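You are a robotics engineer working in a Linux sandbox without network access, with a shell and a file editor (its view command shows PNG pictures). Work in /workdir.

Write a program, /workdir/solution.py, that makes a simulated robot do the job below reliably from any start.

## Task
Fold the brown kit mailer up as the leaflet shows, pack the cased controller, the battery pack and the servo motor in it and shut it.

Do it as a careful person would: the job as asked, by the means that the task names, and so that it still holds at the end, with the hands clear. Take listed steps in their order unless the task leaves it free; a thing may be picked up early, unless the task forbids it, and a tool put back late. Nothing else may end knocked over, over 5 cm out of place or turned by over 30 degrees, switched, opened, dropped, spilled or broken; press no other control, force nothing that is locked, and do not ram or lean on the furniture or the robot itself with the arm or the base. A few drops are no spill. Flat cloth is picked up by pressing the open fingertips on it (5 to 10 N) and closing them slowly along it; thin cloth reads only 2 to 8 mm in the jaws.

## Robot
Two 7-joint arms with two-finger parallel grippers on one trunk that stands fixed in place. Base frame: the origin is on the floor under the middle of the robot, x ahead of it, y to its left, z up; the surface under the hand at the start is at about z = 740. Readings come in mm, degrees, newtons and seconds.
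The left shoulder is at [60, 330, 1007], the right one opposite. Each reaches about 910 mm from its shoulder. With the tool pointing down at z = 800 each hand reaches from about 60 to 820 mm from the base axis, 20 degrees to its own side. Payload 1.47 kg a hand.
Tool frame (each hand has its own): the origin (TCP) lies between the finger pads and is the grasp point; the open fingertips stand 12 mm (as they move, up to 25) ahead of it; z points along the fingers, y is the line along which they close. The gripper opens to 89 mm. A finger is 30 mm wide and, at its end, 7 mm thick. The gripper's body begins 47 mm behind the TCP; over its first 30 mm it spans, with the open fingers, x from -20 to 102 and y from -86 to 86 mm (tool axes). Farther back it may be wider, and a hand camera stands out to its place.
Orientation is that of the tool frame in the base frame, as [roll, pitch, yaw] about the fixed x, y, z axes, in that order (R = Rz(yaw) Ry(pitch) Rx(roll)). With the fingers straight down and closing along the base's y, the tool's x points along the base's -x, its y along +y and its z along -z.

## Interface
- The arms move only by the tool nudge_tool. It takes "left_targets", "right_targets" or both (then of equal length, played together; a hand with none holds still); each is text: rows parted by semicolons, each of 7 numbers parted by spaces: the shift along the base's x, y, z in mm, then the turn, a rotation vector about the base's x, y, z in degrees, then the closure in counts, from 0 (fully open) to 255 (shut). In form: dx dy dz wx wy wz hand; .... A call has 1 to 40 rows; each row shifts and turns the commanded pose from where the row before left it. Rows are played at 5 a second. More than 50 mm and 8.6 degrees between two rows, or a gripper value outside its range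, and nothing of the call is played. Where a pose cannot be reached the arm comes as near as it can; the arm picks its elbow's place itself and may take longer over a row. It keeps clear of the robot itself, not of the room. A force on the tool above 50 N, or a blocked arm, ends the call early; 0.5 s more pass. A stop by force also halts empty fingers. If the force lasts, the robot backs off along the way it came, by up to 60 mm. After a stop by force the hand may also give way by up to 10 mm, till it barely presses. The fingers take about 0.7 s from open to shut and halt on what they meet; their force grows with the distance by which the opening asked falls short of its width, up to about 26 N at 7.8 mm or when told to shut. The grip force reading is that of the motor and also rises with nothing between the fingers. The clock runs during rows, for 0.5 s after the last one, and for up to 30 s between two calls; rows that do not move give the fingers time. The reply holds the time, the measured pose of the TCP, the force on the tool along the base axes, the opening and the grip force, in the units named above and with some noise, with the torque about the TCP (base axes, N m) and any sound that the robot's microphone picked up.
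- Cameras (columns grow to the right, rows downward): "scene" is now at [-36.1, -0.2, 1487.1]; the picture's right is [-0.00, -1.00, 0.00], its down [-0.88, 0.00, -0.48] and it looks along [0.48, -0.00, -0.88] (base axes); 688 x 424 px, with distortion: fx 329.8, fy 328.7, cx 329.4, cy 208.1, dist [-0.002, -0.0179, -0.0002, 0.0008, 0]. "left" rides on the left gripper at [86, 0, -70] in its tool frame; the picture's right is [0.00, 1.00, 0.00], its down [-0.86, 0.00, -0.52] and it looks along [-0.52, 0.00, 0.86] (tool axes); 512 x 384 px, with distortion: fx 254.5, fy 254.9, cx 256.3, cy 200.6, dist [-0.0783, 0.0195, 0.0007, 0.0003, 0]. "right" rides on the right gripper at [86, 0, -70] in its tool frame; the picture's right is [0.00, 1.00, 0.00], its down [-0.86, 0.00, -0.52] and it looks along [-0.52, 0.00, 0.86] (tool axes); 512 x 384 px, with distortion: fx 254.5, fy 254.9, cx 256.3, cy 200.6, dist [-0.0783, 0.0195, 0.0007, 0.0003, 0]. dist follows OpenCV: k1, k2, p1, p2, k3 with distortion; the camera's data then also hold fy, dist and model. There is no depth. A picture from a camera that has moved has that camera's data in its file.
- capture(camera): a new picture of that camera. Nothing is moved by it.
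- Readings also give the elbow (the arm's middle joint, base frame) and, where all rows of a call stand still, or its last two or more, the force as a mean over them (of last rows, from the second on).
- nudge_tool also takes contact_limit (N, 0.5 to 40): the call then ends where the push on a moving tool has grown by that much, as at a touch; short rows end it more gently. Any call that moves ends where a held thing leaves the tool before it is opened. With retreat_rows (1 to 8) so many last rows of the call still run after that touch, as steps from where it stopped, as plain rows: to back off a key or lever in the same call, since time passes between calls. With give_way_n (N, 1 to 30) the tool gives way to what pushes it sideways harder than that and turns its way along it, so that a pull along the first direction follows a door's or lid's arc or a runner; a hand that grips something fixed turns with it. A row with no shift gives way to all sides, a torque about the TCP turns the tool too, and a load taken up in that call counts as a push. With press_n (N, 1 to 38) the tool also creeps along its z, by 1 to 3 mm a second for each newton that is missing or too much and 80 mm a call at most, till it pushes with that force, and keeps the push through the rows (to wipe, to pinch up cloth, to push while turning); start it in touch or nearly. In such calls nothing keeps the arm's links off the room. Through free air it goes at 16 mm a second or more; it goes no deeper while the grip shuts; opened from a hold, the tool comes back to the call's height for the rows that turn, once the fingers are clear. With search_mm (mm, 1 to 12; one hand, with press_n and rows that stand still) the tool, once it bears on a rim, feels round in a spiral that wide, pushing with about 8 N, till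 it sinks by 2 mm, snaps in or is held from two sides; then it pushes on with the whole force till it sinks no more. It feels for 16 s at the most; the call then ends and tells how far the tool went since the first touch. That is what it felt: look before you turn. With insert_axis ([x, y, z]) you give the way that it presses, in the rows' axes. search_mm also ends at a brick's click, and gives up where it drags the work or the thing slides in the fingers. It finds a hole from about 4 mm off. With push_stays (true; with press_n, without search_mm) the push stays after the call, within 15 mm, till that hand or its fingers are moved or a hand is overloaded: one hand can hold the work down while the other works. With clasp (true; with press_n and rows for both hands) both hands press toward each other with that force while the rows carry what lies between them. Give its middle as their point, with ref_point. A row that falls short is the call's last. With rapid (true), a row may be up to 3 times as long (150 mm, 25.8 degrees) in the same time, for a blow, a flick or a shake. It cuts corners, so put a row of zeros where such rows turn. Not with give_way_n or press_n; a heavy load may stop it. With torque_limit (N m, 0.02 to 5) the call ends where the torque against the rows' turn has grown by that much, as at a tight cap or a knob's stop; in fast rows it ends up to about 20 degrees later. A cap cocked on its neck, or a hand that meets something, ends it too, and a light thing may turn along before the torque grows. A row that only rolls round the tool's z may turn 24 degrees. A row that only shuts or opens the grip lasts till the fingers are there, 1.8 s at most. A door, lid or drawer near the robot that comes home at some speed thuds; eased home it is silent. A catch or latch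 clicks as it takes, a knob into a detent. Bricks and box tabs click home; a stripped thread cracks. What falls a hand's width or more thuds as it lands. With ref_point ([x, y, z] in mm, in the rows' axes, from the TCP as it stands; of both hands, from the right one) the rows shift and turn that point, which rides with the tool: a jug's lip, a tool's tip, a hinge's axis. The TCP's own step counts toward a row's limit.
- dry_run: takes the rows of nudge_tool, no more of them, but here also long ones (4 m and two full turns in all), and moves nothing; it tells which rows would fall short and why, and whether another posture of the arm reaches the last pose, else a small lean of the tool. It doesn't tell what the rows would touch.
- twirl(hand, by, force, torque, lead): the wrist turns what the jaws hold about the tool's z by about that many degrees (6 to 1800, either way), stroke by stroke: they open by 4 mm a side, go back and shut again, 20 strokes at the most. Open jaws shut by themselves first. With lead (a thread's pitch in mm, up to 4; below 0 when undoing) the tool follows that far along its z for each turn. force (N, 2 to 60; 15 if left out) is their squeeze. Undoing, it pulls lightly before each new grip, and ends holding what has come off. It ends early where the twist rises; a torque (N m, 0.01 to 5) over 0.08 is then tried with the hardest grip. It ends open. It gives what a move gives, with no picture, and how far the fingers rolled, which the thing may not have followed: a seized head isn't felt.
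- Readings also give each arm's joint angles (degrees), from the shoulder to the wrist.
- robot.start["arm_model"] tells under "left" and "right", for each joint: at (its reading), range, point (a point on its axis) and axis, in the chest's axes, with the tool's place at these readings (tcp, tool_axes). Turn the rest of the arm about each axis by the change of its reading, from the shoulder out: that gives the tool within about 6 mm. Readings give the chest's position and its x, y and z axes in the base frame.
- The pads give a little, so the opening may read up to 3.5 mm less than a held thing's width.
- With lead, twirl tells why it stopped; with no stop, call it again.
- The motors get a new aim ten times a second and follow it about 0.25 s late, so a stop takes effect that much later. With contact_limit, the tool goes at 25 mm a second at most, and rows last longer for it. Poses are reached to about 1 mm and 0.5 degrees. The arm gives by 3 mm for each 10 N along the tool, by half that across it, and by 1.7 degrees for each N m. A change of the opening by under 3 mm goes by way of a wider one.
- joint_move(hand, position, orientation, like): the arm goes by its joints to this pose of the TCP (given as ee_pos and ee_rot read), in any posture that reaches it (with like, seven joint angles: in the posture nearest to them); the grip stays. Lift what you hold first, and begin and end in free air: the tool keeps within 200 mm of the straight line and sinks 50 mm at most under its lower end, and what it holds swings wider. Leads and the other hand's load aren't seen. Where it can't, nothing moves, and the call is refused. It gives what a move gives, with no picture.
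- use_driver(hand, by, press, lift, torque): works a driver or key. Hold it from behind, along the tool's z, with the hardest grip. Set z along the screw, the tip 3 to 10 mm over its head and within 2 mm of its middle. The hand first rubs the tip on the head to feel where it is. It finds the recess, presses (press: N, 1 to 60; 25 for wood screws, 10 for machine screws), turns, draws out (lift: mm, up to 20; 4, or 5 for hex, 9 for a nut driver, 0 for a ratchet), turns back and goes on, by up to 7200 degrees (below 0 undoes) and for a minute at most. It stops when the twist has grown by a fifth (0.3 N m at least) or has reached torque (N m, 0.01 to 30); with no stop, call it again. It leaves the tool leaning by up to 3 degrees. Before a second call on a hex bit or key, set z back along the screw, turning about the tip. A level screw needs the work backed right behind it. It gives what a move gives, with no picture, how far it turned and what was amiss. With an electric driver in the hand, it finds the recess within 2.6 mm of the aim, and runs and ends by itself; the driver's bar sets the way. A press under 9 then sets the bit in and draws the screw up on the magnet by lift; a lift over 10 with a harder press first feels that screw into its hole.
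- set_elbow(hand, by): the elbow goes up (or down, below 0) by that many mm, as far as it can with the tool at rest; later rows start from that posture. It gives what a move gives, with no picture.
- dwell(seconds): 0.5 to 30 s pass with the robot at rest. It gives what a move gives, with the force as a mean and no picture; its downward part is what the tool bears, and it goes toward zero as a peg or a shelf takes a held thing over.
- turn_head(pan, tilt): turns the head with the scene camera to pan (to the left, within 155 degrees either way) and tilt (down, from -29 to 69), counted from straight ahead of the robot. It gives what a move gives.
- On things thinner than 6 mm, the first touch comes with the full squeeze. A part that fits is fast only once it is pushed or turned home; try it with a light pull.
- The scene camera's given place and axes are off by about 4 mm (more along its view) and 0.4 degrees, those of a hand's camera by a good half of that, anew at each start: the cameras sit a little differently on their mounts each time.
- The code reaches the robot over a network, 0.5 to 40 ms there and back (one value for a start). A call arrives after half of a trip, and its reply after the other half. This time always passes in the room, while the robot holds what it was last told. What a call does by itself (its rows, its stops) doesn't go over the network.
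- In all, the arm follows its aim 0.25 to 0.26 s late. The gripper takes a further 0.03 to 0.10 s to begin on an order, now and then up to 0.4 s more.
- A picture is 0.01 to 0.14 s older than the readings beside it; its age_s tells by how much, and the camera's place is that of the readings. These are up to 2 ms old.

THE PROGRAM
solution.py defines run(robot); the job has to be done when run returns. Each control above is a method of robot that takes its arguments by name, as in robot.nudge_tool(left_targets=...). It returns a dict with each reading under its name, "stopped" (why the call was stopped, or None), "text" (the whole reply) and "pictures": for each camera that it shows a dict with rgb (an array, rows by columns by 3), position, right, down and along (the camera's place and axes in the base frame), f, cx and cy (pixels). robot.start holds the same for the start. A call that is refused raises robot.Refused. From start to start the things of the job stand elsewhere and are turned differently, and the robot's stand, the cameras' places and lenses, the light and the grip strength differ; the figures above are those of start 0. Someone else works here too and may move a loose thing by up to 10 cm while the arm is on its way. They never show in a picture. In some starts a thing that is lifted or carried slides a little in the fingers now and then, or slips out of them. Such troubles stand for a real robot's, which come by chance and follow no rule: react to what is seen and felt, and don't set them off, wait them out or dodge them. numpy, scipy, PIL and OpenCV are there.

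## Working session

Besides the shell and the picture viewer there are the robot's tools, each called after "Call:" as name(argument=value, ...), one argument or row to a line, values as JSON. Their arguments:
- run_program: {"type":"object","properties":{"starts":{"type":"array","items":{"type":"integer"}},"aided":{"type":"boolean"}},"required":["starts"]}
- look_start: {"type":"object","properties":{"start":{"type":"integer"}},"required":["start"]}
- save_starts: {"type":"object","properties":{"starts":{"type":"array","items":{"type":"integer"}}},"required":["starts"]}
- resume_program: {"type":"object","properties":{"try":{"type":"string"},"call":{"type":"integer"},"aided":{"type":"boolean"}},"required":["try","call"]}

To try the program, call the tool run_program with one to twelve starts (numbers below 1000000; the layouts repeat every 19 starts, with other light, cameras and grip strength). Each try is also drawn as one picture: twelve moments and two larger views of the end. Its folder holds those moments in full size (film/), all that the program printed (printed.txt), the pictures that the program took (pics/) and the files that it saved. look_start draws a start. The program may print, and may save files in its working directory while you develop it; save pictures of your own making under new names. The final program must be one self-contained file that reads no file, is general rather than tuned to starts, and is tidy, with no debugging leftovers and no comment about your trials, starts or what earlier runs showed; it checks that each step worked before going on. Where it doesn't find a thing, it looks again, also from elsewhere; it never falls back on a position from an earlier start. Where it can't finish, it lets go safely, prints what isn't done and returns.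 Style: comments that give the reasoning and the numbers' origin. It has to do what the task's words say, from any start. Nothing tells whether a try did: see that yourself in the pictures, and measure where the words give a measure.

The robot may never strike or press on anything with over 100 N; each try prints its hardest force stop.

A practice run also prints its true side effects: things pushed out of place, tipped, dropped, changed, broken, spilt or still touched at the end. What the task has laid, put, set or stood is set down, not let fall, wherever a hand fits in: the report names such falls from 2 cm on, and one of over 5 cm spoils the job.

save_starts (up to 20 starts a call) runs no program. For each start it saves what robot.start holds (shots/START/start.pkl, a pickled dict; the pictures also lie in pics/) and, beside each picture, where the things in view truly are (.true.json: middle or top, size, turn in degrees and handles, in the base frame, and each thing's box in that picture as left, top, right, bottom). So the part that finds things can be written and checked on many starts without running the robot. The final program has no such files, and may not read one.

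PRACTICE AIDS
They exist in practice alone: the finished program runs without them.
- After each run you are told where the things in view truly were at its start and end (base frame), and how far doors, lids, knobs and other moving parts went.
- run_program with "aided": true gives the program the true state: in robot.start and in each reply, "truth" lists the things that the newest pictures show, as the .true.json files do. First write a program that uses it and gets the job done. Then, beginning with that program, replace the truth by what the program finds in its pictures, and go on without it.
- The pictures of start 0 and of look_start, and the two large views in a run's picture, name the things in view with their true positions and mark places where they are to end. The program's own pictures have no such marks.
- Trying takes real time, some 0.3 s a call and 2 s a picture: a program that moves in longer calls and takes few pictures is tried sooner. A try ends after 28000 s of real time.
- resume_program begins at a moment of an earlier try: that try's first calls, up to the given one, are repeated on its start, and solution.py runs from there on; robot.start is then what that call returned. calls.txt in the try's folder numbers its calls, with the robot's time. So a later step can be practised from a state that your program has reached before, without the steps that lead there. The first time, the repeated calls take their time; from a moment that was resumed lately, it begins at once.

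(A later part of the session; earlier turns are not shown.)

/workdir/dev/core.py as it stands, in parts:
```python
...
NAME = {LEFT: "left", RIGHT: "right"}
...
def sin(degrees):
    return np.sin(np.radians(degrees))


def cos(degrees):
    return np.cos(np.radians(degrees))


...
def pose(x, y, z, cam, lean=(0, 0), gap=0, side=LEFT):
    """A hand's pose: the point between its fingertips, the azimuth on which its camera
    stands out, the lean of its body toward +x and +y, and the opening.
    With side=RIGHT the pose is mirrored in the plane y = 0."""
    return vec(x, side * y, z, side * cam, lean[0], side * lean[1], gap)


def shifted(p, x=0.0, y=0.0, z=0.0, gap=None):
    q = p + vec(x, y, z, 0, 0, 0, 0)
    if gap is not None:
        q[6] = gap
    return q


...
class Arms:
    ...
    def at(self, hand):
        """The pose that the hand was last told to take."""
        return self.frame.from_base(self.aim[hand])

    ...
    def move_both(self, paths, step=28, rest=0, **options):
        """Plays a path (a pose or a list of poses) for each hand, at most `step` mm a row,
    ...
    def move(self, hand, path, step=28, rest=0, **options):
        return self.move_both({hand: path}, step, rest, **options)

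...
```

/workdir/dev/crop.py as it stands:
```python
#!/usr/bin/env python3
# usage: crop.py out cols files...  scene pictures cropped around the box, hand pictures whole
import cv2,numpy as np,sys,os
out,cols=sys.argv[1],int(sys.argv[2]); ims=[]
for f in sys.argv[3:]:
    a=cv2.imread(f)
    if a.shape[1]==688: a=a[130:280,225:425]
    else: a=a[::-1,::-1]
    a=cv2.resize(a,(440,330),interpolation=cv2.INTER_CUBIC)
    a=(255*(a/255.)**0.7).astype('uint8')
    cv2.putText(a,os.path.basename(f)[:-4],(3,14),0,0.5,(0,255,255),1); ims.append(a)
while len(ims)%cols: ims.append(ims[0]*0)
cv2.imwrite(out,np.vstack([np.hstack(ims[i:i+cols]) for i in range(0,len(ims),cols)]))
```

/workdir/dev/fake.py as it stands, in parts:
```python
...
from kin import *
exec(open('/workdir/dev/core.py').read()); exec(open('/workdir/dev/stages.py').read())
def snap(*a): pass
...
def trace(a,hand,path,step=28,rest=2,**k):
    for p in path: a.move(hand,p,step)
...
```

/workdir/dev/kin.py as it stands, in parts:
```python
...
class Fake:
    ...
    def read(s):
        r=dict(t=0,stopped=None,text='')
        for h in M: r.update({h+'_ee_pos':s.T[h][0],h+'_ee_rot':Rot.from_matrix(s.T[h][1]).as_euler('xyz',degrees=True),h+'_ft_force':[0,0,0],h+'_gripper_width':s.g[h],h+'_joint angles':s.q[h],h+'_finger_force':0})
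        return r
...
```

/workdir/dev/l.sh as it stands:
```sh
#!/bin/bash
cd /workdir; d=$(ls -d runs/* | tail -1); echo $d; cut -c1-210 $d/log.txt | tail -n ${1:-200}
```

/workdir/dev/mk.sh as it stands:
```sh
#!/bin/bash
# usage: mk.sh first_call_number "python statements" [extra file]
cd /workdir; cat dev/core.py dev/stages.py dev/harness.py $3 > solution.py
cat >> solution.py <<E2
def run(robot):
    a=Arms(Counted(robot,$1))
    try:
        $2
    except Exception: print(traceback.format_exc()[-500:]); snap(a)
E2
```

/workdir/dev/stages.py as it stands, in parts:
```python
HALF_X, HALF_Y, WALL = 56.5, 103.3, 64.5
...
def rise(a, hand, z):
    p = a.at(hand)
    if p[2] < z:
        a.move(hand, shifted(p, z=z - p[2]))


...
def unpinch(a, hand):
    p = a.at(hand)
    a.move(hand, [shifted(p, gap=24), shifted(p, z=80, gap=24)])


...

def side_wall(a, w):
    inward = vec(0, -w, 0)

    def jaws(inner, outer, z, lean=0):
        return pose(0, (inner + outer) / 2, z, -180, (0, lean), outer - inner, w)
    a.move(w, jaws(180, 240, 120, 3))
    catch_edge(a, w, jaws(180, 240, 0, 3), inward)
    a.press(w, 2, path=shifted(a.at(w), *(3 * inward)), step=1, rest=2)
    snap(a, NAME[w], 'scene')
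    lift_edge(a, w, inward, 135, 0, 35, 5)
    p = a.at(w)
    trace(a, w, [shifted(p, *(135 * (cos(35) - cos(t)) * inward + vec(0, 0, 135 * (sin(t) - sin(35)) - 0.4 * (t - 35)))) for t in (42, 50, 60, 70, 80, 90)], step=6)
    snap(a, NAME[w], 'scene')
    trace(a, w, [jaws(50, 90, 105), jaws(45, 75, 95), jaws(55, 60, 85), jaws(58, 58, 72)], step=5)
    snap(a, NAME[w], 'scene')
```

Call:
resume_program(
  try="031_start7",
  call=66,
  aided=true,
)

```text
start 7: the program ran to its end; ended at 283 s after 67 calls; force stops 0; side effects: kit box front is still touched; picture: runs/034_start7/film.png
truly, at the start (base frame, mm): brown kit mailer middle [438.0, 65.0, 741.0], turned -101.0 degrees; cased controller middle [336.0, -272.0, 749.0], turned -2.0 degrees; brown kit mailer inside top [442.0, 65.0, 743.0], turned -101.0 degrees; battery pack middle [576.0, 412.0, 748.0], turned -126.0 degrees; servo motor middle [629.0, 313.0, 750.0], turned -18.0 degrees; brown kit mailer right wall top middle [406.0, -103.0, 741.0], turned to 0.0 degrees (shut 90.0, open 0.0); brown kit mailer right inner wall middle [400.0, -138.0, 741.0], turned to 0.0 degrees (shut 90.0, open 0.0); brown kit mailer right outer wall middle [413.0, -68.0, 741.0], turned to -0.0 degrees (shut 90.0, open 0.0); brown kit mailer right back ear middle [501.0, -74.0, 741.0], turned to 0.0 degrees (shut 90.0, open 0.0); brown kit mailer right front ear middle [329.0, -41.0, 741.0], turned to -0.0 degrees (shut 90.0, open 0.0); brown kit mailer right lid wing middle [590.0, -82.0, 741.0], turned to 0.0 degrees (shut 90.0, open 0.0); brown kit mailer left inner wall middle [477.0, 269.0, 741.0], turned to 0.0 degrees (shut 90.0, open 0.0); brown kit mailer left wall top middle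 [471.0, 234.0, 741.0], turned to 0.0 degrees (shut 90.0, open 0.0); brown kit mailer back wall middle [526.0, 49.0, 741.0], turned to -0.0 degrees (shut 90.0, open 0.0); brown kit mailer left outer wall middle [464.0, 199.0, 741.0], turned to -0.0 degrees (shut 90.0, open 0.0); brown kit mailer left front ear middle [376.0, 205.0, 741.0], turned to -0.0 degrees (shut 90.0, open 0.0)
truly, at the end (base frame, mm): brown kit mailer middle [449.0, -2.0, 742.0], turned -90.0 degrees; cased controller middle [336.0, -272.0, 749.0], turned -2.0 degrees; brown kit mailer inside top [453.0, -2.0, 743.0], turned -90.0 degrees; battery pack middle [576.0, 412.0, 748.0], turned -126.0 degrees; servo motor middle [629.0, 313.0, 750.0], turned -18.0 degrees; brown kit mailer right front ear middle [417.0, -105.0, 773.0], turned to 83.1 degrees (shut 90.0, open 0.0); brown kit mailer front wall middle [392.0, -2.0, 774.0], turned to 90.0 degrees (shut 90.0, open 0.0); brown kit mailer left front ear middle [417.0, 100.0, 773.0], turned to 85.1 degrees (shut 90.0, open 0.0); brown kit mailer left back ear middle [491.0, 102.0, 779.0], turned to 80.6 degrees (shut 90.0, open 0.0); brown kit mailer right outer wall middle [448.0, -138.0, 742.0], turned to 0.3 degrees (shut 90.0, open 0.0); brown kit mailer right back ear middle [490.0, -105.0, 778.0], turned to 82.7 degrees (shut 90.0, open 0.0); brown kit mailer back wall middle [514.0, -2.0, 773.0], turned to 73.5 degrees (shut 90.0, open 0.0); brown kit mailer left lid wing middle [539.0, 113.0, 858.0], turned to -0.1 degrees (shut 90.0, open 0.0); brown kit mailer lid middle [539.0, -3.0, 857.0], turned to 0.2 degrees (shut 90.0, open 0.0); brown kit mailer left outer wall middle [449.0, 134.0, 743.0], turned to 0.5 degrees (shut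 90.0, open 0.0); brown kit mailer right wall top middle [448.0, -174.0, 742.0], turned to 0.0 degrees (shut 90.0, open 0.0)
truly, parts that move: brown kit mailer right wall top turns from 90 (shut) to 0 (open) degrees: 0 at the start, 0 to 0 on the way, 0 at the end; brown kit mailer right inner wall turns from 90 (shut) to 0 (open) degrees: 0 at the start, 0 to 0 on the way, 0 at the end; brown kit mailer right outer wall turns from 90 (shut) to 0 (open) degrees: -0 at the start, -0 to 0.3 on the way, 0.3 at the end; brown kit mailer right back ear turns from 90 (shut) to 0 (open) degrees: 0 at the start, -1.1 to 145.8 on the way, 82.7 at the end; brown kit mailer right front ear turns from 90 (shut) to 0 (open) degrees: -0 at the start, -7.1 to 149 on the way, 83.1 at the end; brown kit mailer right lid wing turns from 90 (shut) to 0 (open) degrees: 0 at the start, 0 to 1.4 on the way, 0.3 at the end; brown kit mailer left inner wall turns from 90 (shut) to 0 (open) degrees: 0 at the start, -1.1 to 7.3 on the way, -1 at the end; brown kit mailer left wall top turns from 90 (shut) to 0 (open) degrees: 0 at the start, -1.2 to 7.7 on the way, -1 at the end
```

```bash
cd /workdir; dev/l.sh | grep -v "snap left\|snap right"
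```

```text
runs/034_start7
67 snap scene F=85 B=82 lid=1 tk=1 lfe=-7 lbe=-1 rbe=-1 lo=0 lt=-0 li=0 lw=0 rw=1 box(343 20 741 y0 t0)
68 t173 pinch_fron l(-60 70 25) F(-0.7 0.9 0.0) rfe=-7 
69 t174 pinch_fron l(-59 70 26) F(0.2 -0.2 -0.6) w2.8 F=90 B=80 box(341 20 742 y0 t0) 
70 snap scene F=90 B=80 lid=1 lfe=-7 rfe=-7 lbe=-1 lo=0 lt=-0 li=0 lw=0 rw=1 box(341 20 742 y0 t0)
71 t176 slide l(-57 68 26) F(0.1 0.1 -0.6) w2.8 B=78 box(430 18 742 y0 t0) 
72 t177 slide l(-56 68 25) F(-0.6 0.1 0.8) w2.8 B=77 box(450 -2 742 y0 t0) 
73 t180 ears r(62 -183 22) F(-0.1 -0.2 0.6)  
75 snap scene F=90 lfe=-7 rfe=-7 lbe=-1 rbe=-1 lo=0 lt=-0 ro=0 rt=0 ri=0 rw=1 box(450 -2 742 y0 t0)
76 t182 trace r(61 -148 19) F(-0.2 0.2 0.4)  
77 t184 trace r(32 -146 18) F(1.5 -0.9 -0.1) rbe=13 box(448 -2 742 y-1 t0) 
78 t185 trace r(6 -133 19) F(1.2 -0.4 -0.2) rbe=61 box(449 -2 742 y0 t0) 
79 t187 trace r(1 -114 16) F(0.3 -3.6 0.0) rbe=90 box(451 0 742 y1 t0) 
80 t188 trace r(1 -92 15) F(-0.2 -0.4 0.6) B=80 rbe=127 rw=0 box(450 -1 742 y0 t0) 
81 t190 trace r(1 -65 14) F(-0.4 -0.3 0.4) B=78 rbe=146 
82 t193 ears r(1 -65 14) F(-0.6 -0.1 0.4)  
83 t197 ears r(-83 -185 20) F(-0.1 0.7 0.5) B=76 rbe=83 
85 snap scene F=90 B=76 lfe=-7 rfe=-7 lbe=-1 rbe=83 lo=0 lt=-0 li=0 ro=0 rt=0 ri=0 box(450 -1 742 y0 t0)
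86 t205 ears r(-18 -66 21) F(0.6 -0.1 -0.1) lid=0 rfe=149 box(450 -2 742 y0 t0) 
87 t208 ears r(-29 -160 90) F(-0.7 -0.3 0.7) rfe=83 box(450 -1 742 y0 t0) 
89 snap scene F=90 B=75 lfe=-7 rfe=83 lbe=-1 rbe=83 lo=0 lt=-0 ro=0 rt=0 ri=0 rw=0 box(450 -1 742 y0 t0)
90 t210 unpinch l(-58 68 107) F(-0.3 0.1 0.0) F=86 box(450 -1 741 y0 t0) 
91 t212 pinch_fron r(-58 -71 25) F(-0.5 -0.1 0.3)  
92 t213 pinch_fron r(-58 -70 25) F(0.5 -0.2 0.2) w2.6 F=90 box(448 -2 742 y0 t0) 
93 snap scene F=90 B=75 lid=0 lfe=-7 rfe=83 lbe=-1 rbe=83 lo=0 ro=0 rt=0 ri=0 rw=0 box(448 -2 742 y0 t0)
94 t215 ears l(60 176 20) F(0.3 -0.1 0.3)  
96 snap scene F=90 B=75 lfe=-7 rfe=83 lbe=-1 rbe=83 lo=0 lt=-0 li=0 ro=0 rt=0 lw=0 box(448 -2 742 y0 t0)
97 t217 trace l(61 145 17) F(-0.2 -0.4 -0.0) box(449 -2 742 y0 t0) 
98 t219 trace l(30 145 18) F(1.5 0.7 -0.4) B=86 lbe=18 box(448 -1 742 y0 t0) 
99 t221 trace l(3 131 18) F(1.3 0.5 -0.3) B=88 lbe=65 box(448 -2 742 y0 t0) 
100 t222 trace l(-2 110 16) F(0.3 1.8 -0.0) lbe=96 box(449 -3 742 y-1 t0) 
101 t224 trace l(-1 88 16) F(-0.3 0.6 0.8) B=81 lbe=127 box(449 -2 742 y0 t0) 
102 t225 trace l(-2 63 15) F(-0.4 0.3 0.5) B=78 lbe=143 
103 t228 ears l(-2 63 15) F(-0.4 0.1 0.2) B=76 
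104 t233 ears l(-87 182 19) F(0.5 -0.1 -0.4) B=75 lbe=81 
106 snap scene F=90 B=75 lfe=-7 rfe=83 lbe=81 rbe=83 lo=0 lt=-0 li=0 ro=0 rt=0 ri=0 box(449 -2 742 y0 t0)
107 t240 ears l(-20 63 21) F(0.5 0.2 0.0) lfe=152 box(448 -2 742 y0 t0) 
108 t244 ears l(-31 156 87) F(-0.8 0.3 0.3) lfe=85 box(449 -2 742 y0 t0) 
110 snap scene F=90 B=74 lfe=85 rfe=83 lbe=81 rbe=83 lo=0 lt=-0 li=0 ro=0 rt=0 lw=-0 box(449 -2 742 y0 t0)
111 t252 side_wall l(-2 207 117) F(-0.2 0.4 -0.5)  
112 t254 catch_edge l(-2 210 4) F(-0.4 -0.1 0.0)  
113 t255 catch_edge l(-1 209 2) F(-0.5 0.0 2.0)  
114 t258 catch_edge l(-1 206 2) F(0.7 5.3 2.6) box(449 -4 742 y0 t0) 
115 t259 side_wall l(-1 204 2) F(0.4 7.1 2.1) box(448 -5 742 y0 t0) 
117 snap scene F=90 B=74 lfe=85 rfe=83 lbe=81 rbe=83 lo=0 lt=-0 li=0 ro=0 rt=0 ri=0 box(448 -5 742 y0 t0)
118 t263 lift_edge l(-1 200 35) F(0.4 3.6 0.7) lo=7 lt=8 li=7 box(449 -4 742 y0 t0) 
119 t266 lift_edge l(-2 169 77) F(-0.0 0.1 -0.1) lo=0 lt=-1 li=-1 box(449 -2 742 y0 t0) 
120 t268 trace l(-2 160 87) F(-0.4 0.5 0.3)  
121 t270 trace l(-1 147 98) F(-0.0 -0.4 0.1)  
122 t271 trace l(-1 127 107) F(0.1 0.0 -0.1)  
123 t273 trace l(-1 105 113) F(-0.1 -0.3 0.1)  
124 t275 trace l(-1 83 115) F(-0.2 -0.1 -0.1)  
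125 t276 trace l(-1 59 112) F(-0.2 -0.3 -0.1)  
127 snap scene F=90 B=74 lid=0 tk=1 lfe=85 rfe=83 lbe=81 rbe=83 ro=0 rt=0 lw=-0 box(449 -2 742 y0 t0)
128 t278 trace l(1 71 104) F(0.1 0.2 -0.1)  
129 t280 trace l(-0 60 96) F(0.1 -0.3 0.1)  
130 t281 trace l(0 58 85) F(-0.0 0.0 0.0)  
131 t282 trace l(-1 58 71) F(0.2 -0.1 -0.2)  
133 snap scene F=90 B=74 lid=0 lfe=85 rfe=83 lbe=81 rbe=83 lo=0 ro=0 rt=0 lw=-0 box(449 -2 742 y0 t0)
```

```bash
cd /workdir
python3 - <<'E'
s=open('/workdir/dev/stages.py').read()
s=s[:s.index('def side_wall')]+'''def side_wall(a, w):
    def under(t, cam, lean, deep=18, off=0):
        half = 15 * abs(sin(cam)) + 7 * abs(cos(cam)) + off
        return pose(0, HALF_Y + 134 * cos(t) - deep * sin(lean) + half * cos(lean),
                    1.5 + 134 * sin(t) - deep * cos(lean) - half * sin(lean), cam, (0, lean), 0, w)

    def jaws(inner, outer, z, lean=0):
        return pose(0, (inner + outer) / 2, z, -180, (0, lean), outer - inner, w)
    level = a.at(-w)
    tilted = level + pose(0, 3, 4, 0, (0, 7), 0, -w)
    a.move_both({-w: [level, tilted], w: [pose(0, 270, 100, -90, (0, 15), 0, w), shifted(under(16, -90, 40, 12), y=20 * w)]})
    snap(a, NAME[w], 'scene')
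    trace(a, w, [under(16, -90, 40, 12), under(25, -90, 40, 14), under(35, -90, 40, 16)], step=8)
    a.move_both({-w: level, w: under(45, -90, 35)}, step=8)
    trace(a, w, [under(60, -120, 22), under(75, -150, 10), under(90, -180, 0, 22)], step=8)
    snap(a, NAME[w], 'scene')
    trace(a, w, [jaws(100, 100, 110), jaws(86, 100, 104), jaws(74, 106, 95), jaws(66, 114, 83)], step=6)
    snap(a, NAME[w], 'scene')
    trace(a, w, [jaws(64, 114, 70), jaws(64, 114, 58), jaws(66, 106, 48), jaws(72, 106, 34)], step=5)
    snap(a, NAME[w], 'scene')
    trace(a, w, [jaws(80, 105.5, 24), jaws(88, 105.5, 20), jaws(94, 105.5, 20), jaws(97, 103, 20)], step=3, rest=4)
    snap(a, NAME[w], 'scene')
    trace(a, w, [jaws(85, 115, 20), jaws(85, 115, 100)], step=10)
    snap(a, NAME[w], 'scene')
'''
open('/workdir/dev/stages.py','w').write(s)
E
python3 dev/fake.py "[0,14]" "a.frame=Frame({0:430,14:460}[n],0,740,0); pinch_front(a,RIGHT,70,12); ears(a,LEFT); side_wall(a,LEFT)"
dev/mk.sh 108 "locate(a); a.aim[RIGHT][6]=0;  a.aim[LEFT][6]=0; side_wall(a,LEFT)"
```

```text
0 [430.   0.] 0 clear 48 plug-plug ears:132 | J7 150 side_wall:157 | J4 130..162 J6 21..72 J5 63 J2 18 
14 [460.   0.] 0 clear 48 plug-plug ears:132 | J7 151 side_wall:151 | J4 126..157 J6 21..72 J5 61 J2 22 
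```

Call:
resume_program(
  try="034_start7",
  call=108,
  aided=true,
)

```text
start 7: the program ran to its end; ended at 285 s after 35 calls; force stops 0; side effects: kit box front is still touched; picture: runs/035_start7/film.png
truly, at the start (base frame, mm): brown kit mailer middle [438.0, 65.0, 741.0], turned -101.0 degrees; cased controller middle [336.0, -272.0, 749.0], turned -2.0 degrees; brown kit mailer inside top [442.0, 65.0, 743.0], turned -101.0 degrees; battery pack middle [576.0, 412.0, 748.0], turned -126.0 degrees; servo motor middle [629.0, 313.0, 750.0], turned -18.0 degrees; brown kit mailer right wall top middle [406.0, -103.0, 741.0], turned to 0.0 degrees (shut 90.0, open 0.0); brown kit mailer right inner wall middle [400.0, -138.0, 741.0], turned to 0.0 degrees (shut 90.0, open 0.0); brown kit mailer right outer wall middle [413.0, -68.0, 741.0], turned to -0.0 degrees (shut 90.0, open 0.0); brown kit mailer right back ear middle [501.0, -74.0, 741.0], turned to 0.0 degrees (shut 90.0, open 0.0); brown kit mailer right front ear middle [329.0, -41.0, 741.0], turned to -0.0 degrees (shut 90.0, open 0.0); brown kit mailer right lid wing middle [590.0, -82.0, 741.0], turned to 0.0 degrees (shut 90.0, open 0.0); brown kit mailer left inner wall middle [477.0, 269.0, 741.0], turned to 0.0 degrees (shut 90.0, open 0.0); brown kit mailer left wall top middle [471.0, 234.0, 741.0], turned to 0.0 degrees (shut 90.0, open 0.0); brown kit mailer back wall middle [526.0, 49.0, 741.0], turned to -0.0 degrees (shut 90.0, open 0.0); brown kit mailer left outer wall middle [464.0, 199.0, 741.0], turned to -0.0 degrees (shut 90.0, open 0.0); brown kit mailer left front ear middle [376.0, 205.0, 741.0], turned to -0.0 degrees (shut 90.0, open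 0.0)
truly, at the end (base frame, mm): brown kit mailer middle [451.0, -3.0, 742.0], turned -90.0 degrees; cased controller middle [336.0, -272.0, 749.0], turned -2.0 degrees; brown kit mailer inside top [455.0, -3.0, 744.0], turned -90.0 degrees; battery pack middle [576.0, 412.0, 748.0], turned -126.0 degrees; servo motor middle [629.0, 313.0, 750.0], turned -18.0 degrees; brown kit mailer right front ear middle [419.0, -106.0, 774.0], turned to 83.0 degrees (shut 90.0, open 0.0); brown kit mailer left inner wall middle [451.0, 114.0, 814.0], turned to 67.7 degrees (shut 90.0, open 0.0); brown kit mailer front wall middle [394.0, -3.0, 775.0], turned to 89.3 degrees (shut 90.0, open 0.0); brown kit mailer left wall top middle [451.0, 142.0, 796.0], turned to 34.2 degrees (shut 90.0, open 0.0); brown kit mailer left lid wing middle [534.0, 114.0, 858.0], turned to -0.1 degrees (shut 90.0, open 0.0); brown kit mailer right outer wall middle [451.0, -139.0, 743.0], turned to 0.6 degrees (shut 90.0, open 0.0); brown kit mailer left front ear middle [419.0, 99.0, 774.0], turned to 86.1 degrees (shut 90.0, open 0.0); brown kit mailer left back ear middle [490.0, 101.0, 777.0], turned to 80.7 degrees (shut 90.0, open 0.0); brown kit mailer left outer wall middle [451.0, 121.0, 767.0], turned to 50.9 degrees (shut 90.0, open 0.0); brown kit mailer right back ear middle [490.0, -106.0, 778.0], turned to 82.7 degrees (shut 90.0, open 0.0); brown kit mailer right wall top middle [451.0, -175.0, 743.0], turned to 0.5 degrees (shut 90.0, open 0.0)
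truly, parts that move: brown kit mailer right wall top turns from 90 (shut) to 0 (open) degrees: 0 at the start, 0 to 0.5 on the way, 0.5 at the end; brown kit mailer right inner wall turns from 90 (shut) to 0 (open) degrees: 0 at the start, 0 to 0.1 on the way, 0.1 at the end; brown kit mailer right outer wall turns from 90 (shut) to 0 (open) degrees: -0 at the start, -0 to 6.7 on the way, 0.6 at the end; brown kit mailer right back ear turns from 90 (shut) to 0 (open) degrees: 0 at the start, -1.1 to 145.8 on the way, 82.7 at the end; brown kit mailer right front ear turns from 90 (shut) to 0 (open) degrees: -0 at the start, -7.1 to 149 on the way, 83 at the end; brown kit mailer right lid wing turns from 90 (shut) to 0 (open) degrees: 0 at the start, 0 to 1.4 on the way, 0.3 at the end; brown kit mailer left inner wall turns from 90 (shut) to 0 (open) degrees: 0 at the start, 0 to 116.5 on the way, 67.7 at the end; brown kit mailer left wall top turns from 90 (shut) to 0 (open) degrees: 0 at the start, -0.3 to 69.1 on the way, 34.2 at the end
```

```bash
cd /workdir; dev/l.sh | grep -v "snap left\|snap right"
```

```text
runs/035_start7
109 snap scene F=90 lfe=85 rfe=83 lbe=81 rbe=83 lo=0 lt=-0 li=0 ro=0 rt=0 lw=-0 box(449 -2 742 y0 t0)
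110 t250 side_wall r(-56 -72 29) F(-0.1 1.1 0.2) w2.9 l(-1 257 21) F(-0.7 0.7 0.3) B=74 ro=7 box(450 -3 754 y0 t7) 
112 snap scene F=90 B=74 lid=0 rfe=83 rbe=83 lo=0 lt=-0 li=0 ro=7 rt=0 ri=0 rw=0 box(450 -3 754 y0 t7)
113 t252 trace l(1 238 21) F(-0.1 0.4 -0.1) box(450 -3 753 y0 t7) 
114 t253 trace l(-0 229 38) F(0.1 0.2 -0.4) lo=7 lt=4 li=3 box(450 -4 754 y0 t7) 
115 t255 trace l(-0 216 57) F(-0.0 1.2 -0.2) lo=13 lt=8 li=7 
116 t256 side_wall r(-55 -69 26) F(-0.6 -1.3 0.2) w2.9 l(0 202 74) F(-0.9 1.5 0.2) lo=37 ro=1 box(451 -3 742 y0 t1) 
117 t258 trace l(-0 180 95) F(0.1 0.6 -0.3) lfe=86 lo=53 lt=7 li=6 box(450 -3 742 y0 t0) 
118 t260 trace l(-1 149 111) F(0.1 0.6 -0.0) lfe=88 lbe=82 lo=70 box(451 -3 742 y0 t0) 
119 t261 trace l(-1 112 115) F(0.2 0.6 -0.0) lfe=89 lbe=89 lo=88 lt=5 li=4 
121 snap scene F=90 lfe=89 rfe=83 lbe=89 rbe=83 lo=88 lt=5 li=4 ro=1 rt=0 lw=-0 box(451 -3 742 y0 t0)
122 t263 trace l(-1 101 111) F(0.1 0.6 0.4) lbe=90 lo=90 lt=9 li=8 
123 t264 trace l(0 94 105) F(-0.4 1.3 0.8) lbe=91 lt=22 li=14 box(451 -3 742 y-1 t1) 
124 t265 trace l(-0 91 97) F(-0.1 0.2 2.6) lbe=93 lt=37 box(451 -3 742 y-1 t0) 
125 t267 trace l(-1 92 86) F(-0.1 -0.0 2.1) lbe=94 lo=90 lt=56 li=13 box(451 -3 742 y0 t0) 
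127 snap scene F=90 lid=0 lfe=90 rfe=83 rbe=83 lo=90 lt=56 li=13 ro=1 rt=0 lw=-0 box(451 -3 742 y0 t0)
128 t268 trace l(0 91 72) F(-0.8 -0.5 3.1) lo=88 lt=69 li=21 
129 t270 trace l(-0 91 60) F(-0.6 -0.3 3.8) lo=90 lt=60 li=49 
130 t271 trace l(0 87 50) F(-0.3 -0.1 3.0) lt=55 li=70 
131 t273 trace l(-0 89 37) F(-0.2 -1.7 5.9) B=75 lo=89 lt=47 li=95 box(450 -2 742 y0 t0) 
133 snap scene F=90 B=75 lfe=89 rfe=83 rbe=83 lo=89 lt=47 li=95 ro=1 rt=0 lw=-0 box(450 -2 742 y0 t0)
134 t275 trace l(0 91 33) F(-2.8 -1.3 12.8) w29.4 lt=42 li=108 
135 t277 trace l(1 92 30) F(-6.9 -2.6 18.8) w25.4 B=76 lo=90 li=114 box(451 -2 742 y0 t0) 
136 t279 trace l(2 95 28) F(-4.8 -6.8 15.2) w21.6 B=76 lt=46 li=116 
137 t281 trace l(2 96 27) F(-3.3 -5.7 12.6) w19.3 lt=49 li=116 
139 snap scene F=90 B=77 lfe=90 rfe=83 rbe=83 lo=90 lt=49 li=116 ro=1 rt=0 lw=-0 box(451 -2 742 y0 t0)
140 t283 trace l(1 94 29) F(-0.7 -2.0 2.5) lt=46 li=110 box(451 -3 742 y0 t0) 
141 t285 trace l(-0 101 101) F(0.2 -0.0 0.2) lfe=86 lo=51 lt=34 li=68 box(451 -3 742 y0 t1) 
143 snap scene F=89 lid=0 lfe=86 rfe=83 rbe=83 lo=51 lt=34 li=68 ro=1 rt=0 lw=-0 box(451 -3 742 y0 t1)
```

```bash
cd /workdir; sed -i 's/a=a\[130:280,225:425\]/a=a[120:255,225:405]/' dev/crop.py; cd runs/035*; ../../dev/crop.py /workdir/pics/m.png 3 s126.png s132.png s138.png s127.png s139.png s142.png
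```

```text
(no output)
```

View /workdir/pics/m.png

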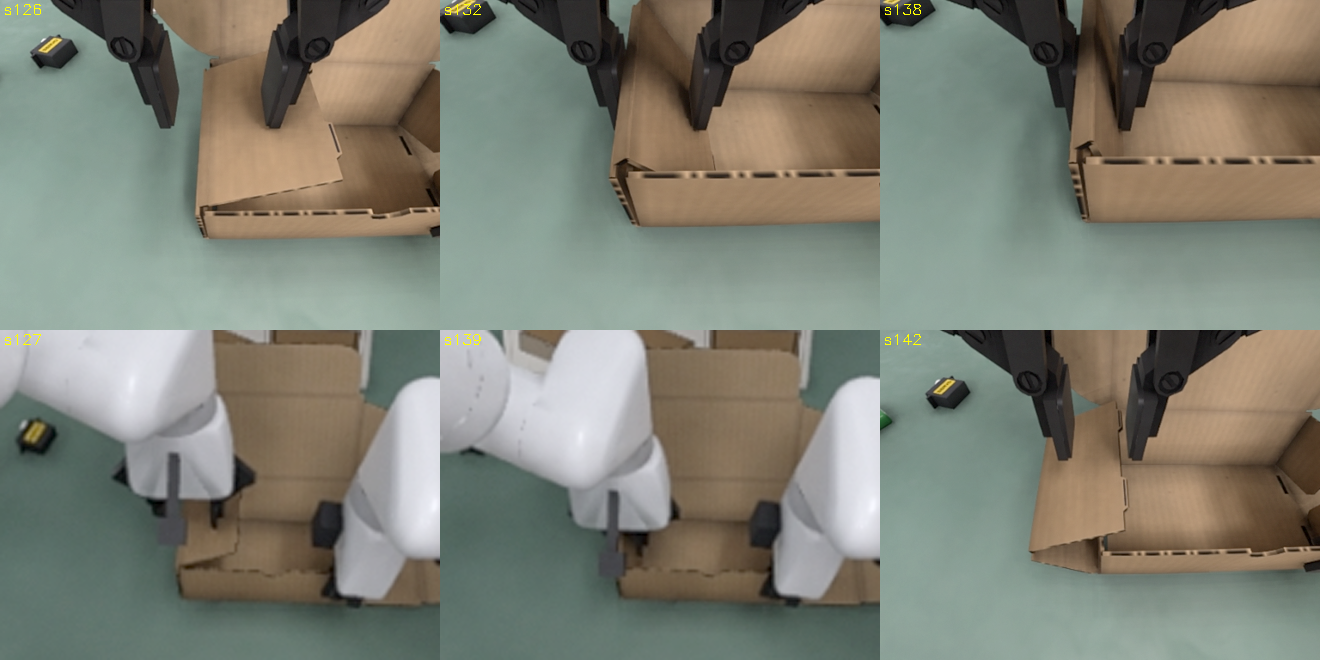

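```bash
cd /workdir
python3 - <<'E'
s=open('/workdir/dev/stages.py').read()
s=s[:s.index('def side_wall')]+'''def side_wall(a, w, prop):
    def under(t, cam, lean, deep=18, x=-22):
        half = 15 * abs(sin(cam)) + 7 * abs(cos(cam))
        return pose(x, HALF_Y + 134 * cos(t) - deep * sin(lean) + half * cos(lean),
                    1.5 + 134 * sin(t) - deep * cos(lean) - half * sin(lean), cam, (0, lean), 0, w)

    def jaws(inner, outer, z, lean=0):
        return pose(-20, (inner + outer) / 2, z, -180, (-7, lean), outer - inner, w)
    level = a.at(-w)
    tilted = level + pose(0, 3, 4, 0, (0, 7), 0, -w)
    a.move_both({-w: [level, tilted], w: [pose(-10, 270, 100, -90, (0, 15), 0, w), shifted(under(16, -90, 40, 14, -10), y=20 * w)]})
    a.move(w, [under(16, -90, 40, 14, -10), under(25, -90, 40, 16, -10), under(35, -90, 40, 16, -10)], step=8)
    a.move_both({-w: level, w: under(45, -90, 35, 18, -10)}, step=8)
    a.move(w, [under(60, -120, 22), under(75, -150, 10), under(90, -180, 0, 22)], step=8)
    trace(a, w, [jaws(100, 100, 110), jaws(86, 100, 104), jaws(74, 106, 95)], step=6)
    snap(a, NAME[w], 'scene')
    unpinch(a, -w)
    if prop:
        def behind(x, y):
            return pose(x, y, 212, 90, (0, 10), 0, -w)
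        a.move(-w, [behind(-20, 190), behind(165, 190), behind(165, 70)])
        trace(a, -w, [behind(100, 70), behind(70, 70), behind(55, 70), behind(45, 70)], step=10)
    trace(a, w, [jaws(66, 114, 85), jaws(64, 114, 72), jaws(64, 114, 60), jaws(66, 106, 50), jaws(72, 106, 38)], step=5)
    snap(a, NAME[w], 'scene')
    trace(a, w, [jaws(80, 105.5, 34), jaws(88, 105.5, 34), jaws(94, 105.5, 34), jaws(98, 102, 34)], step=3, rest=4)
    snap(a, NAME[w], 'scene')
    trace(a, w, [jaws(85, 115, 34), jaws(85, 115, 100)], step=10)
    if prop:
        trace(a, -w, [behind(70, 70), behind(120, 70), behind(120, 190)], step=10)
    snap(a, NAME[w], 'scene')
'''
open('/workdir/dev/stages.py','w').write(s)
E
python3 dev/fake.py "[0,14]" "a.frame=Frame({0:430,14:460}[n],0,740,0); pinch_front(a,RIGHT,70,12); ears(a,LEFT); side_wall(a,LEFT,True)"
dev/mk.sh 108 "locate(a); a.aim[RIGHT][6]=0;  a.aim[LEFT][6]=0; side_wall(a,LEFT,True)"
```

```text
0 [430.   0.] 0 clear 48 plug-plug ears:132 | J7 150 side_wall:147 | J4 90..162 J6 21..72 J5 62 J2 22 
14 [460.   0.] 0 clear 48 plug-plug ears:132 | J7 150 side_wall:150 | J4 81..157 J6 21..72 J5 60 J2 28 
```

Call:
resume_program(
  try="034_start7",
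  call=108,
  aided=true,
)

```text
start 7: the program ran to its end; ended at 297 s after 36 calls; force stops 0; side effects: kit box left side is still touched; kit box left inner is still touched; picture: runs/036_start7/film.png
truly, at the start (base frame, mm): brown kit mailer middle [438.0, 65.0, 741.0], turned -101.0 degrees; cased controller middle [336.0, -272.0, 749.0], turned -2.0 degrees; brown kit mailer inside top [442.0, 65.0, 743.0], turned -101.0 degrees; battery pack middle [576.0, 412.0, 748.0], turned -126.0 degrees; servo motor middle [629.0, 313.0, 750.0], turned -18.0 degrees; brown kit mailer right wall top middle [406.0, -103.0, 741.0], turned to 0.0 degrees (shut 90.0, open 0.0); brown kit mailer right inner wall middle [400.0, -138.0, 741.0], turned to 0.0 degrees (shut 90.0, open 0.0); brown kit mailer right outer wall middle [413.0, -68.0, 741.0], turned to -0.0 degrees (shut 90.0, open 0.0); brown kit mailer right back ear middle [501.0, -74.0, 741.0], turned to 0.0 degrees (shut 90.0, open 0.0); brown kit mailer right front ear middle [329.0, -41.0, 741.0], turned to -0.0 degrees (shut 90.0, open 0.0); brown kit mailer right lid wing middle [590.0, -82.0, 741.0], turned to 0.0 degrees (shut 90.0, open 0.0); brown kit mailer left inner wall middle [477.0, 269.0, 741.0], turned to 0.0 degrees (shut 90.0, open 0.0); brown kit mailer left wall top middle [471.0, 234.0, 741.0], turned to 0.0 degrees (shut 90.0, open 0.0); brown kit mailer back wall middle [526.0, 49.0, 741.0], turned to -0.0 degrees (shut 90.0, open 0.0); brown kit mailer left outer wall middle [464.0, 199.0, 741.0], turned to -0.0 degrees (shut 90.0, open 0.0); brown kit mailer left front ear middle [376.0, 205.0, 741.0], turned to -0.0 degrees (shut 90.0, open 0.0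)
truly, at the end (base frame, mm): brown kit mailer middle [430.0, 14.0, 777.0], turned -91.0 degrees; cased controller middle [335.0, -275.0, 749.0], turned -7.0 degrees; brown kit mailer inside top [434.0, 14.0, 777.0], turned -91.0 degrees; battery pack middle [576.0, 412.0, 748.0], turned -126.0 degrees; servo motor middle [629.0, 313.0, 750.0], turned -18.0 degrees; brown kit mailer left wall top middle [457.0, 109.0, 848.0], turned to 82.3 degrees (shut 90.0, open 0.0); brown kit mailer left front ear middle [413.0, 109.0, 830.0], turned to 89.1 degrees (shut 90.0, open 0.0); brown kit mailer left inner wall middle [448.0, 86.0, 825.0], turned to 55.1 degrees (shut 90.0, open 0.0); brown kit mailer left outer wall middle [444.0, 115.0, 818.0], turned to 87.3 degrees (shut 90.0, open 0.0); brown kit mailer left lid wing middle [527.0, 118.0, 879.0], turned to -0.3 degrees (shut 90.0, open 0.0); brown kit mailer front wall middle [388.0, 9.0, 829.0], turned to 86.1 degrees (shut 90.0, open 0.0); brown kit mailer back wall middle [494.0, 12.0, 786.0], turned to 90.9 degrees (shut 90.0, open 0.0); brown kit mailer lid middle [525.0, 3.0, 867.0], turned to 1.1 degrees (shut 90.0, open 0.0); brown kit mailer right lid wing middle [523.0, -113.0, 855.0], turned to 0.3 degrees (shut 90.0, open 0.0); brown kit mailer tuck flap middle [553.0, -6.0, 945.0], turned to 1.2 degrees (shut 90.0, open 0.0); brown kit mailer right front ear middle [409.0, -93.0, 809.0], turned to 82.5 degrees (shut 90.0, open 0.0)
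truly, parts that move: brown kit mailer right wall top turns from 90 (shut) to 0 (open) degrees: 0 at the start, 0 to 0.4 on the way, 0.4 at the end; brown kit mailer right inner wall turns from 90 (shut) to 0 (open) degrees: 0 at the start, 0 to 0.2 on the way, 0.2 at the end; brown kit mailer right outer wall turns from 90 (shut) to 0 (open) degrees: -0 at the start, -0 to 6.4 on the way, 0.2 at the end; brown kit mailer right back ear turns from 90 (shut) to 0 (open) degrees: 0 at the start, 0 to 82.8 on the way, 82.2 at the end; brown kit mailer right front ear turns from 90 (shut) to 0 (open) degrees: -0 at the start, -0 to 83.1 on the way, 82.5 at the end; brown kit mailer right lid wing turns from 90 (shut) to 0 (open) degrees: 0 at the start, 0 to 0.3 on the way, 0.3 at the end; brown kit mailer left inner wall turns from 90 (shut) to 0 (open) degrees: 0 at the start, 0 to 71 on the way, 55.1 at the end; brown kit mailer left wall top turns from 90 (shut) to 0 (open) degrees: 0 at the start, -0.3 to 97.9 on the way, 82.3 at the end
```

```bash
cd /workdir; dev/l.sh | grep -v "snap left\|snap right"
```

```text
runs/036_start7
109 snap scene F=90 B=74 lfe=85 rfe=83 lbe=81 rbe=83 lo=0 lt=-0 li=0 ro=0 rt=0 lw=-0 box(449 -2 742 y0 t0)
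110 t250 side_wall r(-55 -72 29) F(0.3 1.2 0.1) w2.9 l(-11 256 20) F(-0.6 0.8 0.1) ro=6 box(450 -3 754 y0 t7) 
111 t252 side_wall l(-9 216 57) F(-0.2 1.2 -0.7) lo=13 lt=8 li=7 
112 t253 side_wall r(-55 -69 26) F(-1.0 -0.6 1.3) w2.9 l(-9 201 74) F(-0.1 0.8 -1.0) F=89 lo=37 ro=1 box(451 -3 743 y0 t1) 
113 t257 side_wall l(-22 112 114) F(0.1 0.4 0.5) lfe=89 lbe=89 lo=88 lt=5 li=4 box(451 -2 742 y0 t0) 
114 t258 trace l(-20 102 110) F(-0.3 1.2 0.7) lbe=90 lo=90 lt=9 li=8 box(451 -3 742 y0 t0) 
115 t260 trace l(-20 95 104) F(-0.1 1.8 0.5) lbe=91 lt=21 li=14 
116 t261 trace l(-20 92 96) F(-0.2 0.9 2.1) lbe=93 lt=38 
118 snap scene F=90 lfe=90 rfe=83 lbe=93 rbe=83 lo=90 lt=39 li=13 ro=1 rt=0 lw=-0 box(451 -3 742 y0 t0)
119 t262 unpinch r(-56 -66 104) F(-0.8 0.7 -0.4) lt=40 li=12 box(451 -4 741 y0 t0) 
120 t266 side_wall r(165 -69 211) F(-1.3 -0.5 -0.1) tk=1 lt=41 li=10 box(451 -5 741 y0 t0) 
121 t269 trace r(101 -69 213) F(-0.1 -0.1 -0.3) B=82 lid=1 lbe=90 
122 t270 trace r(71 -70 214) F(0.2 0.2 -0.4) F=88 B=88 lid=2 lt=40 li=9 box(450 -8 741 y-1 t0) 
123 t272 trace r(57 -70 214) F(0.0 -0.0 -0.3) B=91 lt=38 li=8 box(448 -11 741 y-2 t0) 
124 t273 trace r(46 -71 213) F(0.0 -0.2 0.1) F=87 lt=34 li=6 box(440 -18 741 y-6 t0) 
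125 t274 trace l(-19 90 86) F(-0.0 0.2 3.0) lt=46 li=10 box(440 -24 742 y-6 t0) 
126 t276 trace l(-20 90 74) F(0.5 -0.4 2.7) F=86 lfe=89 lbe=89 lo=87 lt=77 box(440 -24 741 y-6 t0) 
127 t278 trace l(-20 88 63) F(-0.8 -0.7 6.2) lt=95 li=14 
128 t279 trace l(-19 85 54) F(-0.4 -0.7 4.6) lo=88 lt=98 li=34 box(440 -23 741 y-6 t0) 
129 t281 trace l(-19 90 39) F(-0.3 -1.0 2.6) lid=1 li=48 box(439 -9 741 y-7 t0) 
131 snap scene F=86 B=91 lid=1 tk=1 lfe=89 rfe=83 lbe=90 lo=89 lt=98 li=48 lw=-0 rw=0 box(439 -9 741 y-7 t0)
132 t282 trace l(-20 94 36) F(0.3 -1.2 3.0) li=57 box(441 -4 741 y-6 t0) 
133 t284 trace l(-20 98 35) F(-0.9 -1.1 3.1) w20.2 lid=5 lt=96 li=66 box(446 -1 742 y-3 t0) 
134 t286 trace l(-20 101 35) F(-1.2 -0.8 2.9) w19.0 lt=93 li=70 box(447 2 741 y-2 t0) 
135 t287 trace l(-20 101 35) F(-0.6 -1.2 2.7) w19.0 li=71 
137 snap scene F=86 B=91 lid=5 tk=1 lfe=89 rfe=83 lbe=90 lo=89 lt=92 li=71 lw=-0 rw=0 box(447 2 741 y-2 t0)
138 t288 trace l(-20 101 34) F(-0.2 0.2 0.4) lid=3 lt=90 li=60 box(443 6 742 y-5 t0) 
139 t291 trace l(-19 102 100) F(-0.4 0.3 -0.7) lid=4 lo=88 lt=84 li=56 box(445 17 781 y-4 t13) 
140 t292 trace r(72 -71 214) F(0.3 0.2 0.2) lid=2 box(441 17 779 y-4 t13) 
141 t294 trace r(122 -69 212) F(0.1 0.0 -0.0) lt=83 li=55 box(431 14 777 y-1 t22) 
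142 t297 trace r(121 -192 214) F(0.1 -0.0 0.1) box(430 14 777 y-1 t23) 
144 snap scene F=86 B=91 lid=1 tk=1 lfe=89 rfe=82 lbe=89 lo=87 lt=82 li=55 lw=-0 rw=0 box(430 14 777 y-1 t23)
```

```bash
cd /workdir/runs/036*; python3 - <<'E'
import cv2,numpy as np
o=[]
for f in ('s130.png','s136.png','s143.png'):
    a=cv2.imread(f)[::-1,::-1][20:290,170:400]; a=cv2.resize(a,None,fx=2,fy=2,interpolation=cv2.INTER_CUBIC); o.append((255*(a/255.)**.6).astype('u1'))
cv2.imwrite('/workdir/pics/m.png',np.hstack(o))
E
```

```text
(no output)
```

View /workdir/pics/m.png

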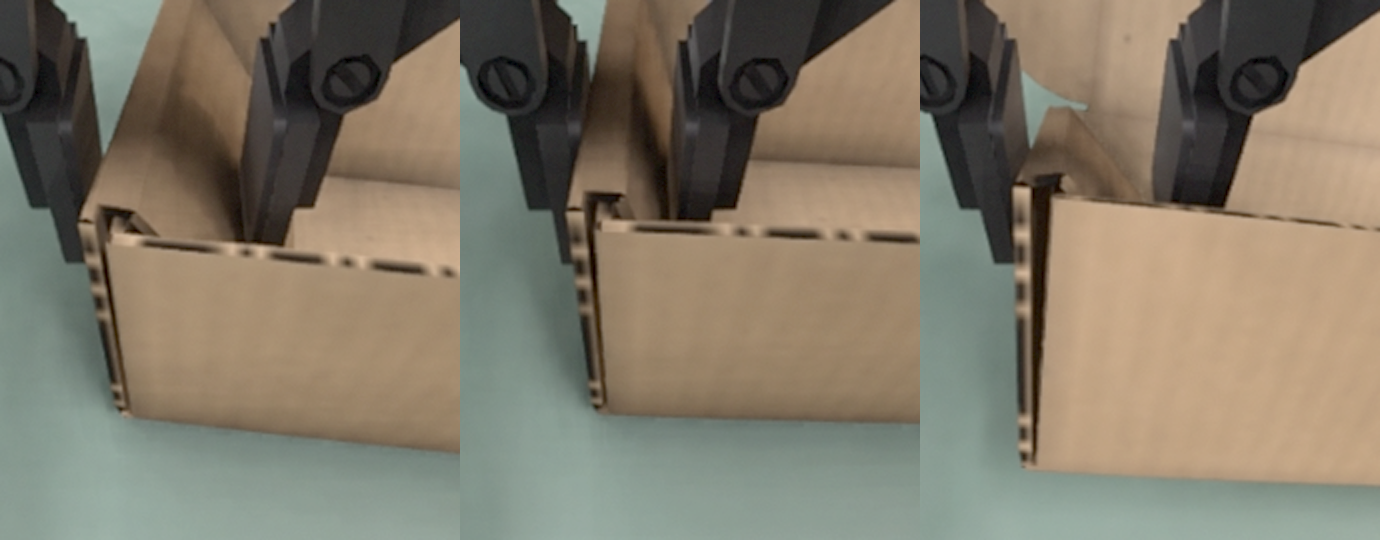

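```bash
cd /workdir
python3 - <<'E'
s=open('/workdir/dev/stages.py').read()
s=s[:s.index('def side_wall')]+'''def pinch_flap(a, hand):
    def at(x, y, z, gap, lean=0):
        return pose(x, y, z, 90, (lean, 8), gap, hand)
    rise(a, hand, 120)
    a.move(hand, [at(0, 170, 200, 80), at(110, 150, 205, 80), at(110, 55, 205, 80), at(25, 55, 208, 66, -6)])
    a.move(hand, [at(40, 55, 208, 30, -6), at(49, 55, 208, 8, -6), at(50, 55, 208, 0, -6)], step=6, rest=3)


def side_wall(a, w):
    def under(t, cam, lean, deep=18, x=-22):
        half = 15 * abs(sin(cam)) + 7 * abs(cos(cam))
        return pose(x, HALF_Y + 134 * cos(t) - deep * sin(lean) + half * cos(lean),
                    1.5 + 134 * sin(t) - deep * cos(lean) - half * sin(lean), cam, (0, lean), 0, w)

    def jaws(inner, outer, z, lean=0):
        return pose(-20, (inner + outer) / 2, z, -180, (-7, lean), outer - inner, w)
    level = a.at(-w)
    tilted = level + pose(0, 26, 4.5, 0, (0, 7), 0, -w)
    a.move_both({-w: [level, tilted], w: [pose(-10, 270, 100, -90, (0, 15), 0, w), shifted(under(16, -90, 40, 14, -10), y=20 * w)]})
    a.move(w, [under(16, -90, 40, 14, -10), under(25, -90, 40, 16, -10), under(35, -90, 40, 16, -10)], step=8)
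    a.move_both({-w: level, w: under(45, -90, 35, 18, -10)}, step=8)
    a.move(w, [under(60, -120, 22), under(75, -150, 10), under(90, -180, 0, 22)], step=8)
    snap(a, NAME[w], 'scene')
    trace(a, w, [jaws(100, 100, 110), jaws(86, 100, 104), jaws(74, 106, 95)], step=6)
    trace(a, w, [jaws(66, 114, 85), jaws(62, 114, 72), jaws(62, 114, 60), jaws(64, 106, 48), jaws(68, 106, 34), jaws(72, 108, 18, -4)], step=5)
    snap(a, NAME[w], 'scene')
    trace(a, w, [jaws(80, 108, 18, -4), jaws(88, 108, 18, -4), jaws(94, 108, 18, -4), jaws(101, 101, 18, -4)], step=3, rest=4)
    snap(a, NAME[w], 'scene')
    trace(a, w, [jaws(80, 115, 18)], step=10)
    snap(a, NAME[w], 'scene')
'''
open('/workdir/dev/stages.py','w').write(s)
E
S="pinch_flap(a,LEFT); unpinch(a,RIGHT); a.move(RIGHT,pose(-70,240,110,90,side=RIGHT)); side_wall(a,RIGHT)"
python3 dev/fake.py "[0,14]" "a.frame=Frame({0:430,14:460}[n],0,740,0); pinch_front(a,RIGHT,70,12); ears(a,LEFT); $S"
dev/mk.sh 108 "locate(a); a.aim[RIGHT][6]=0;  a.aim[LEFT][6]=0; $S"
```

```text
0 [430.   0.] 0 clear 48 plug-plug ears:132 | J7 150 side_wall:155 | J4 103..162 J6 21..72 J5 62 J2 18 
14 [460.   0.] 0 clear 48 plug-plug ears:132 | J7 150 side_wall:158 | J4 95..157 J6 23..72 J5 60 J2 22 
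```

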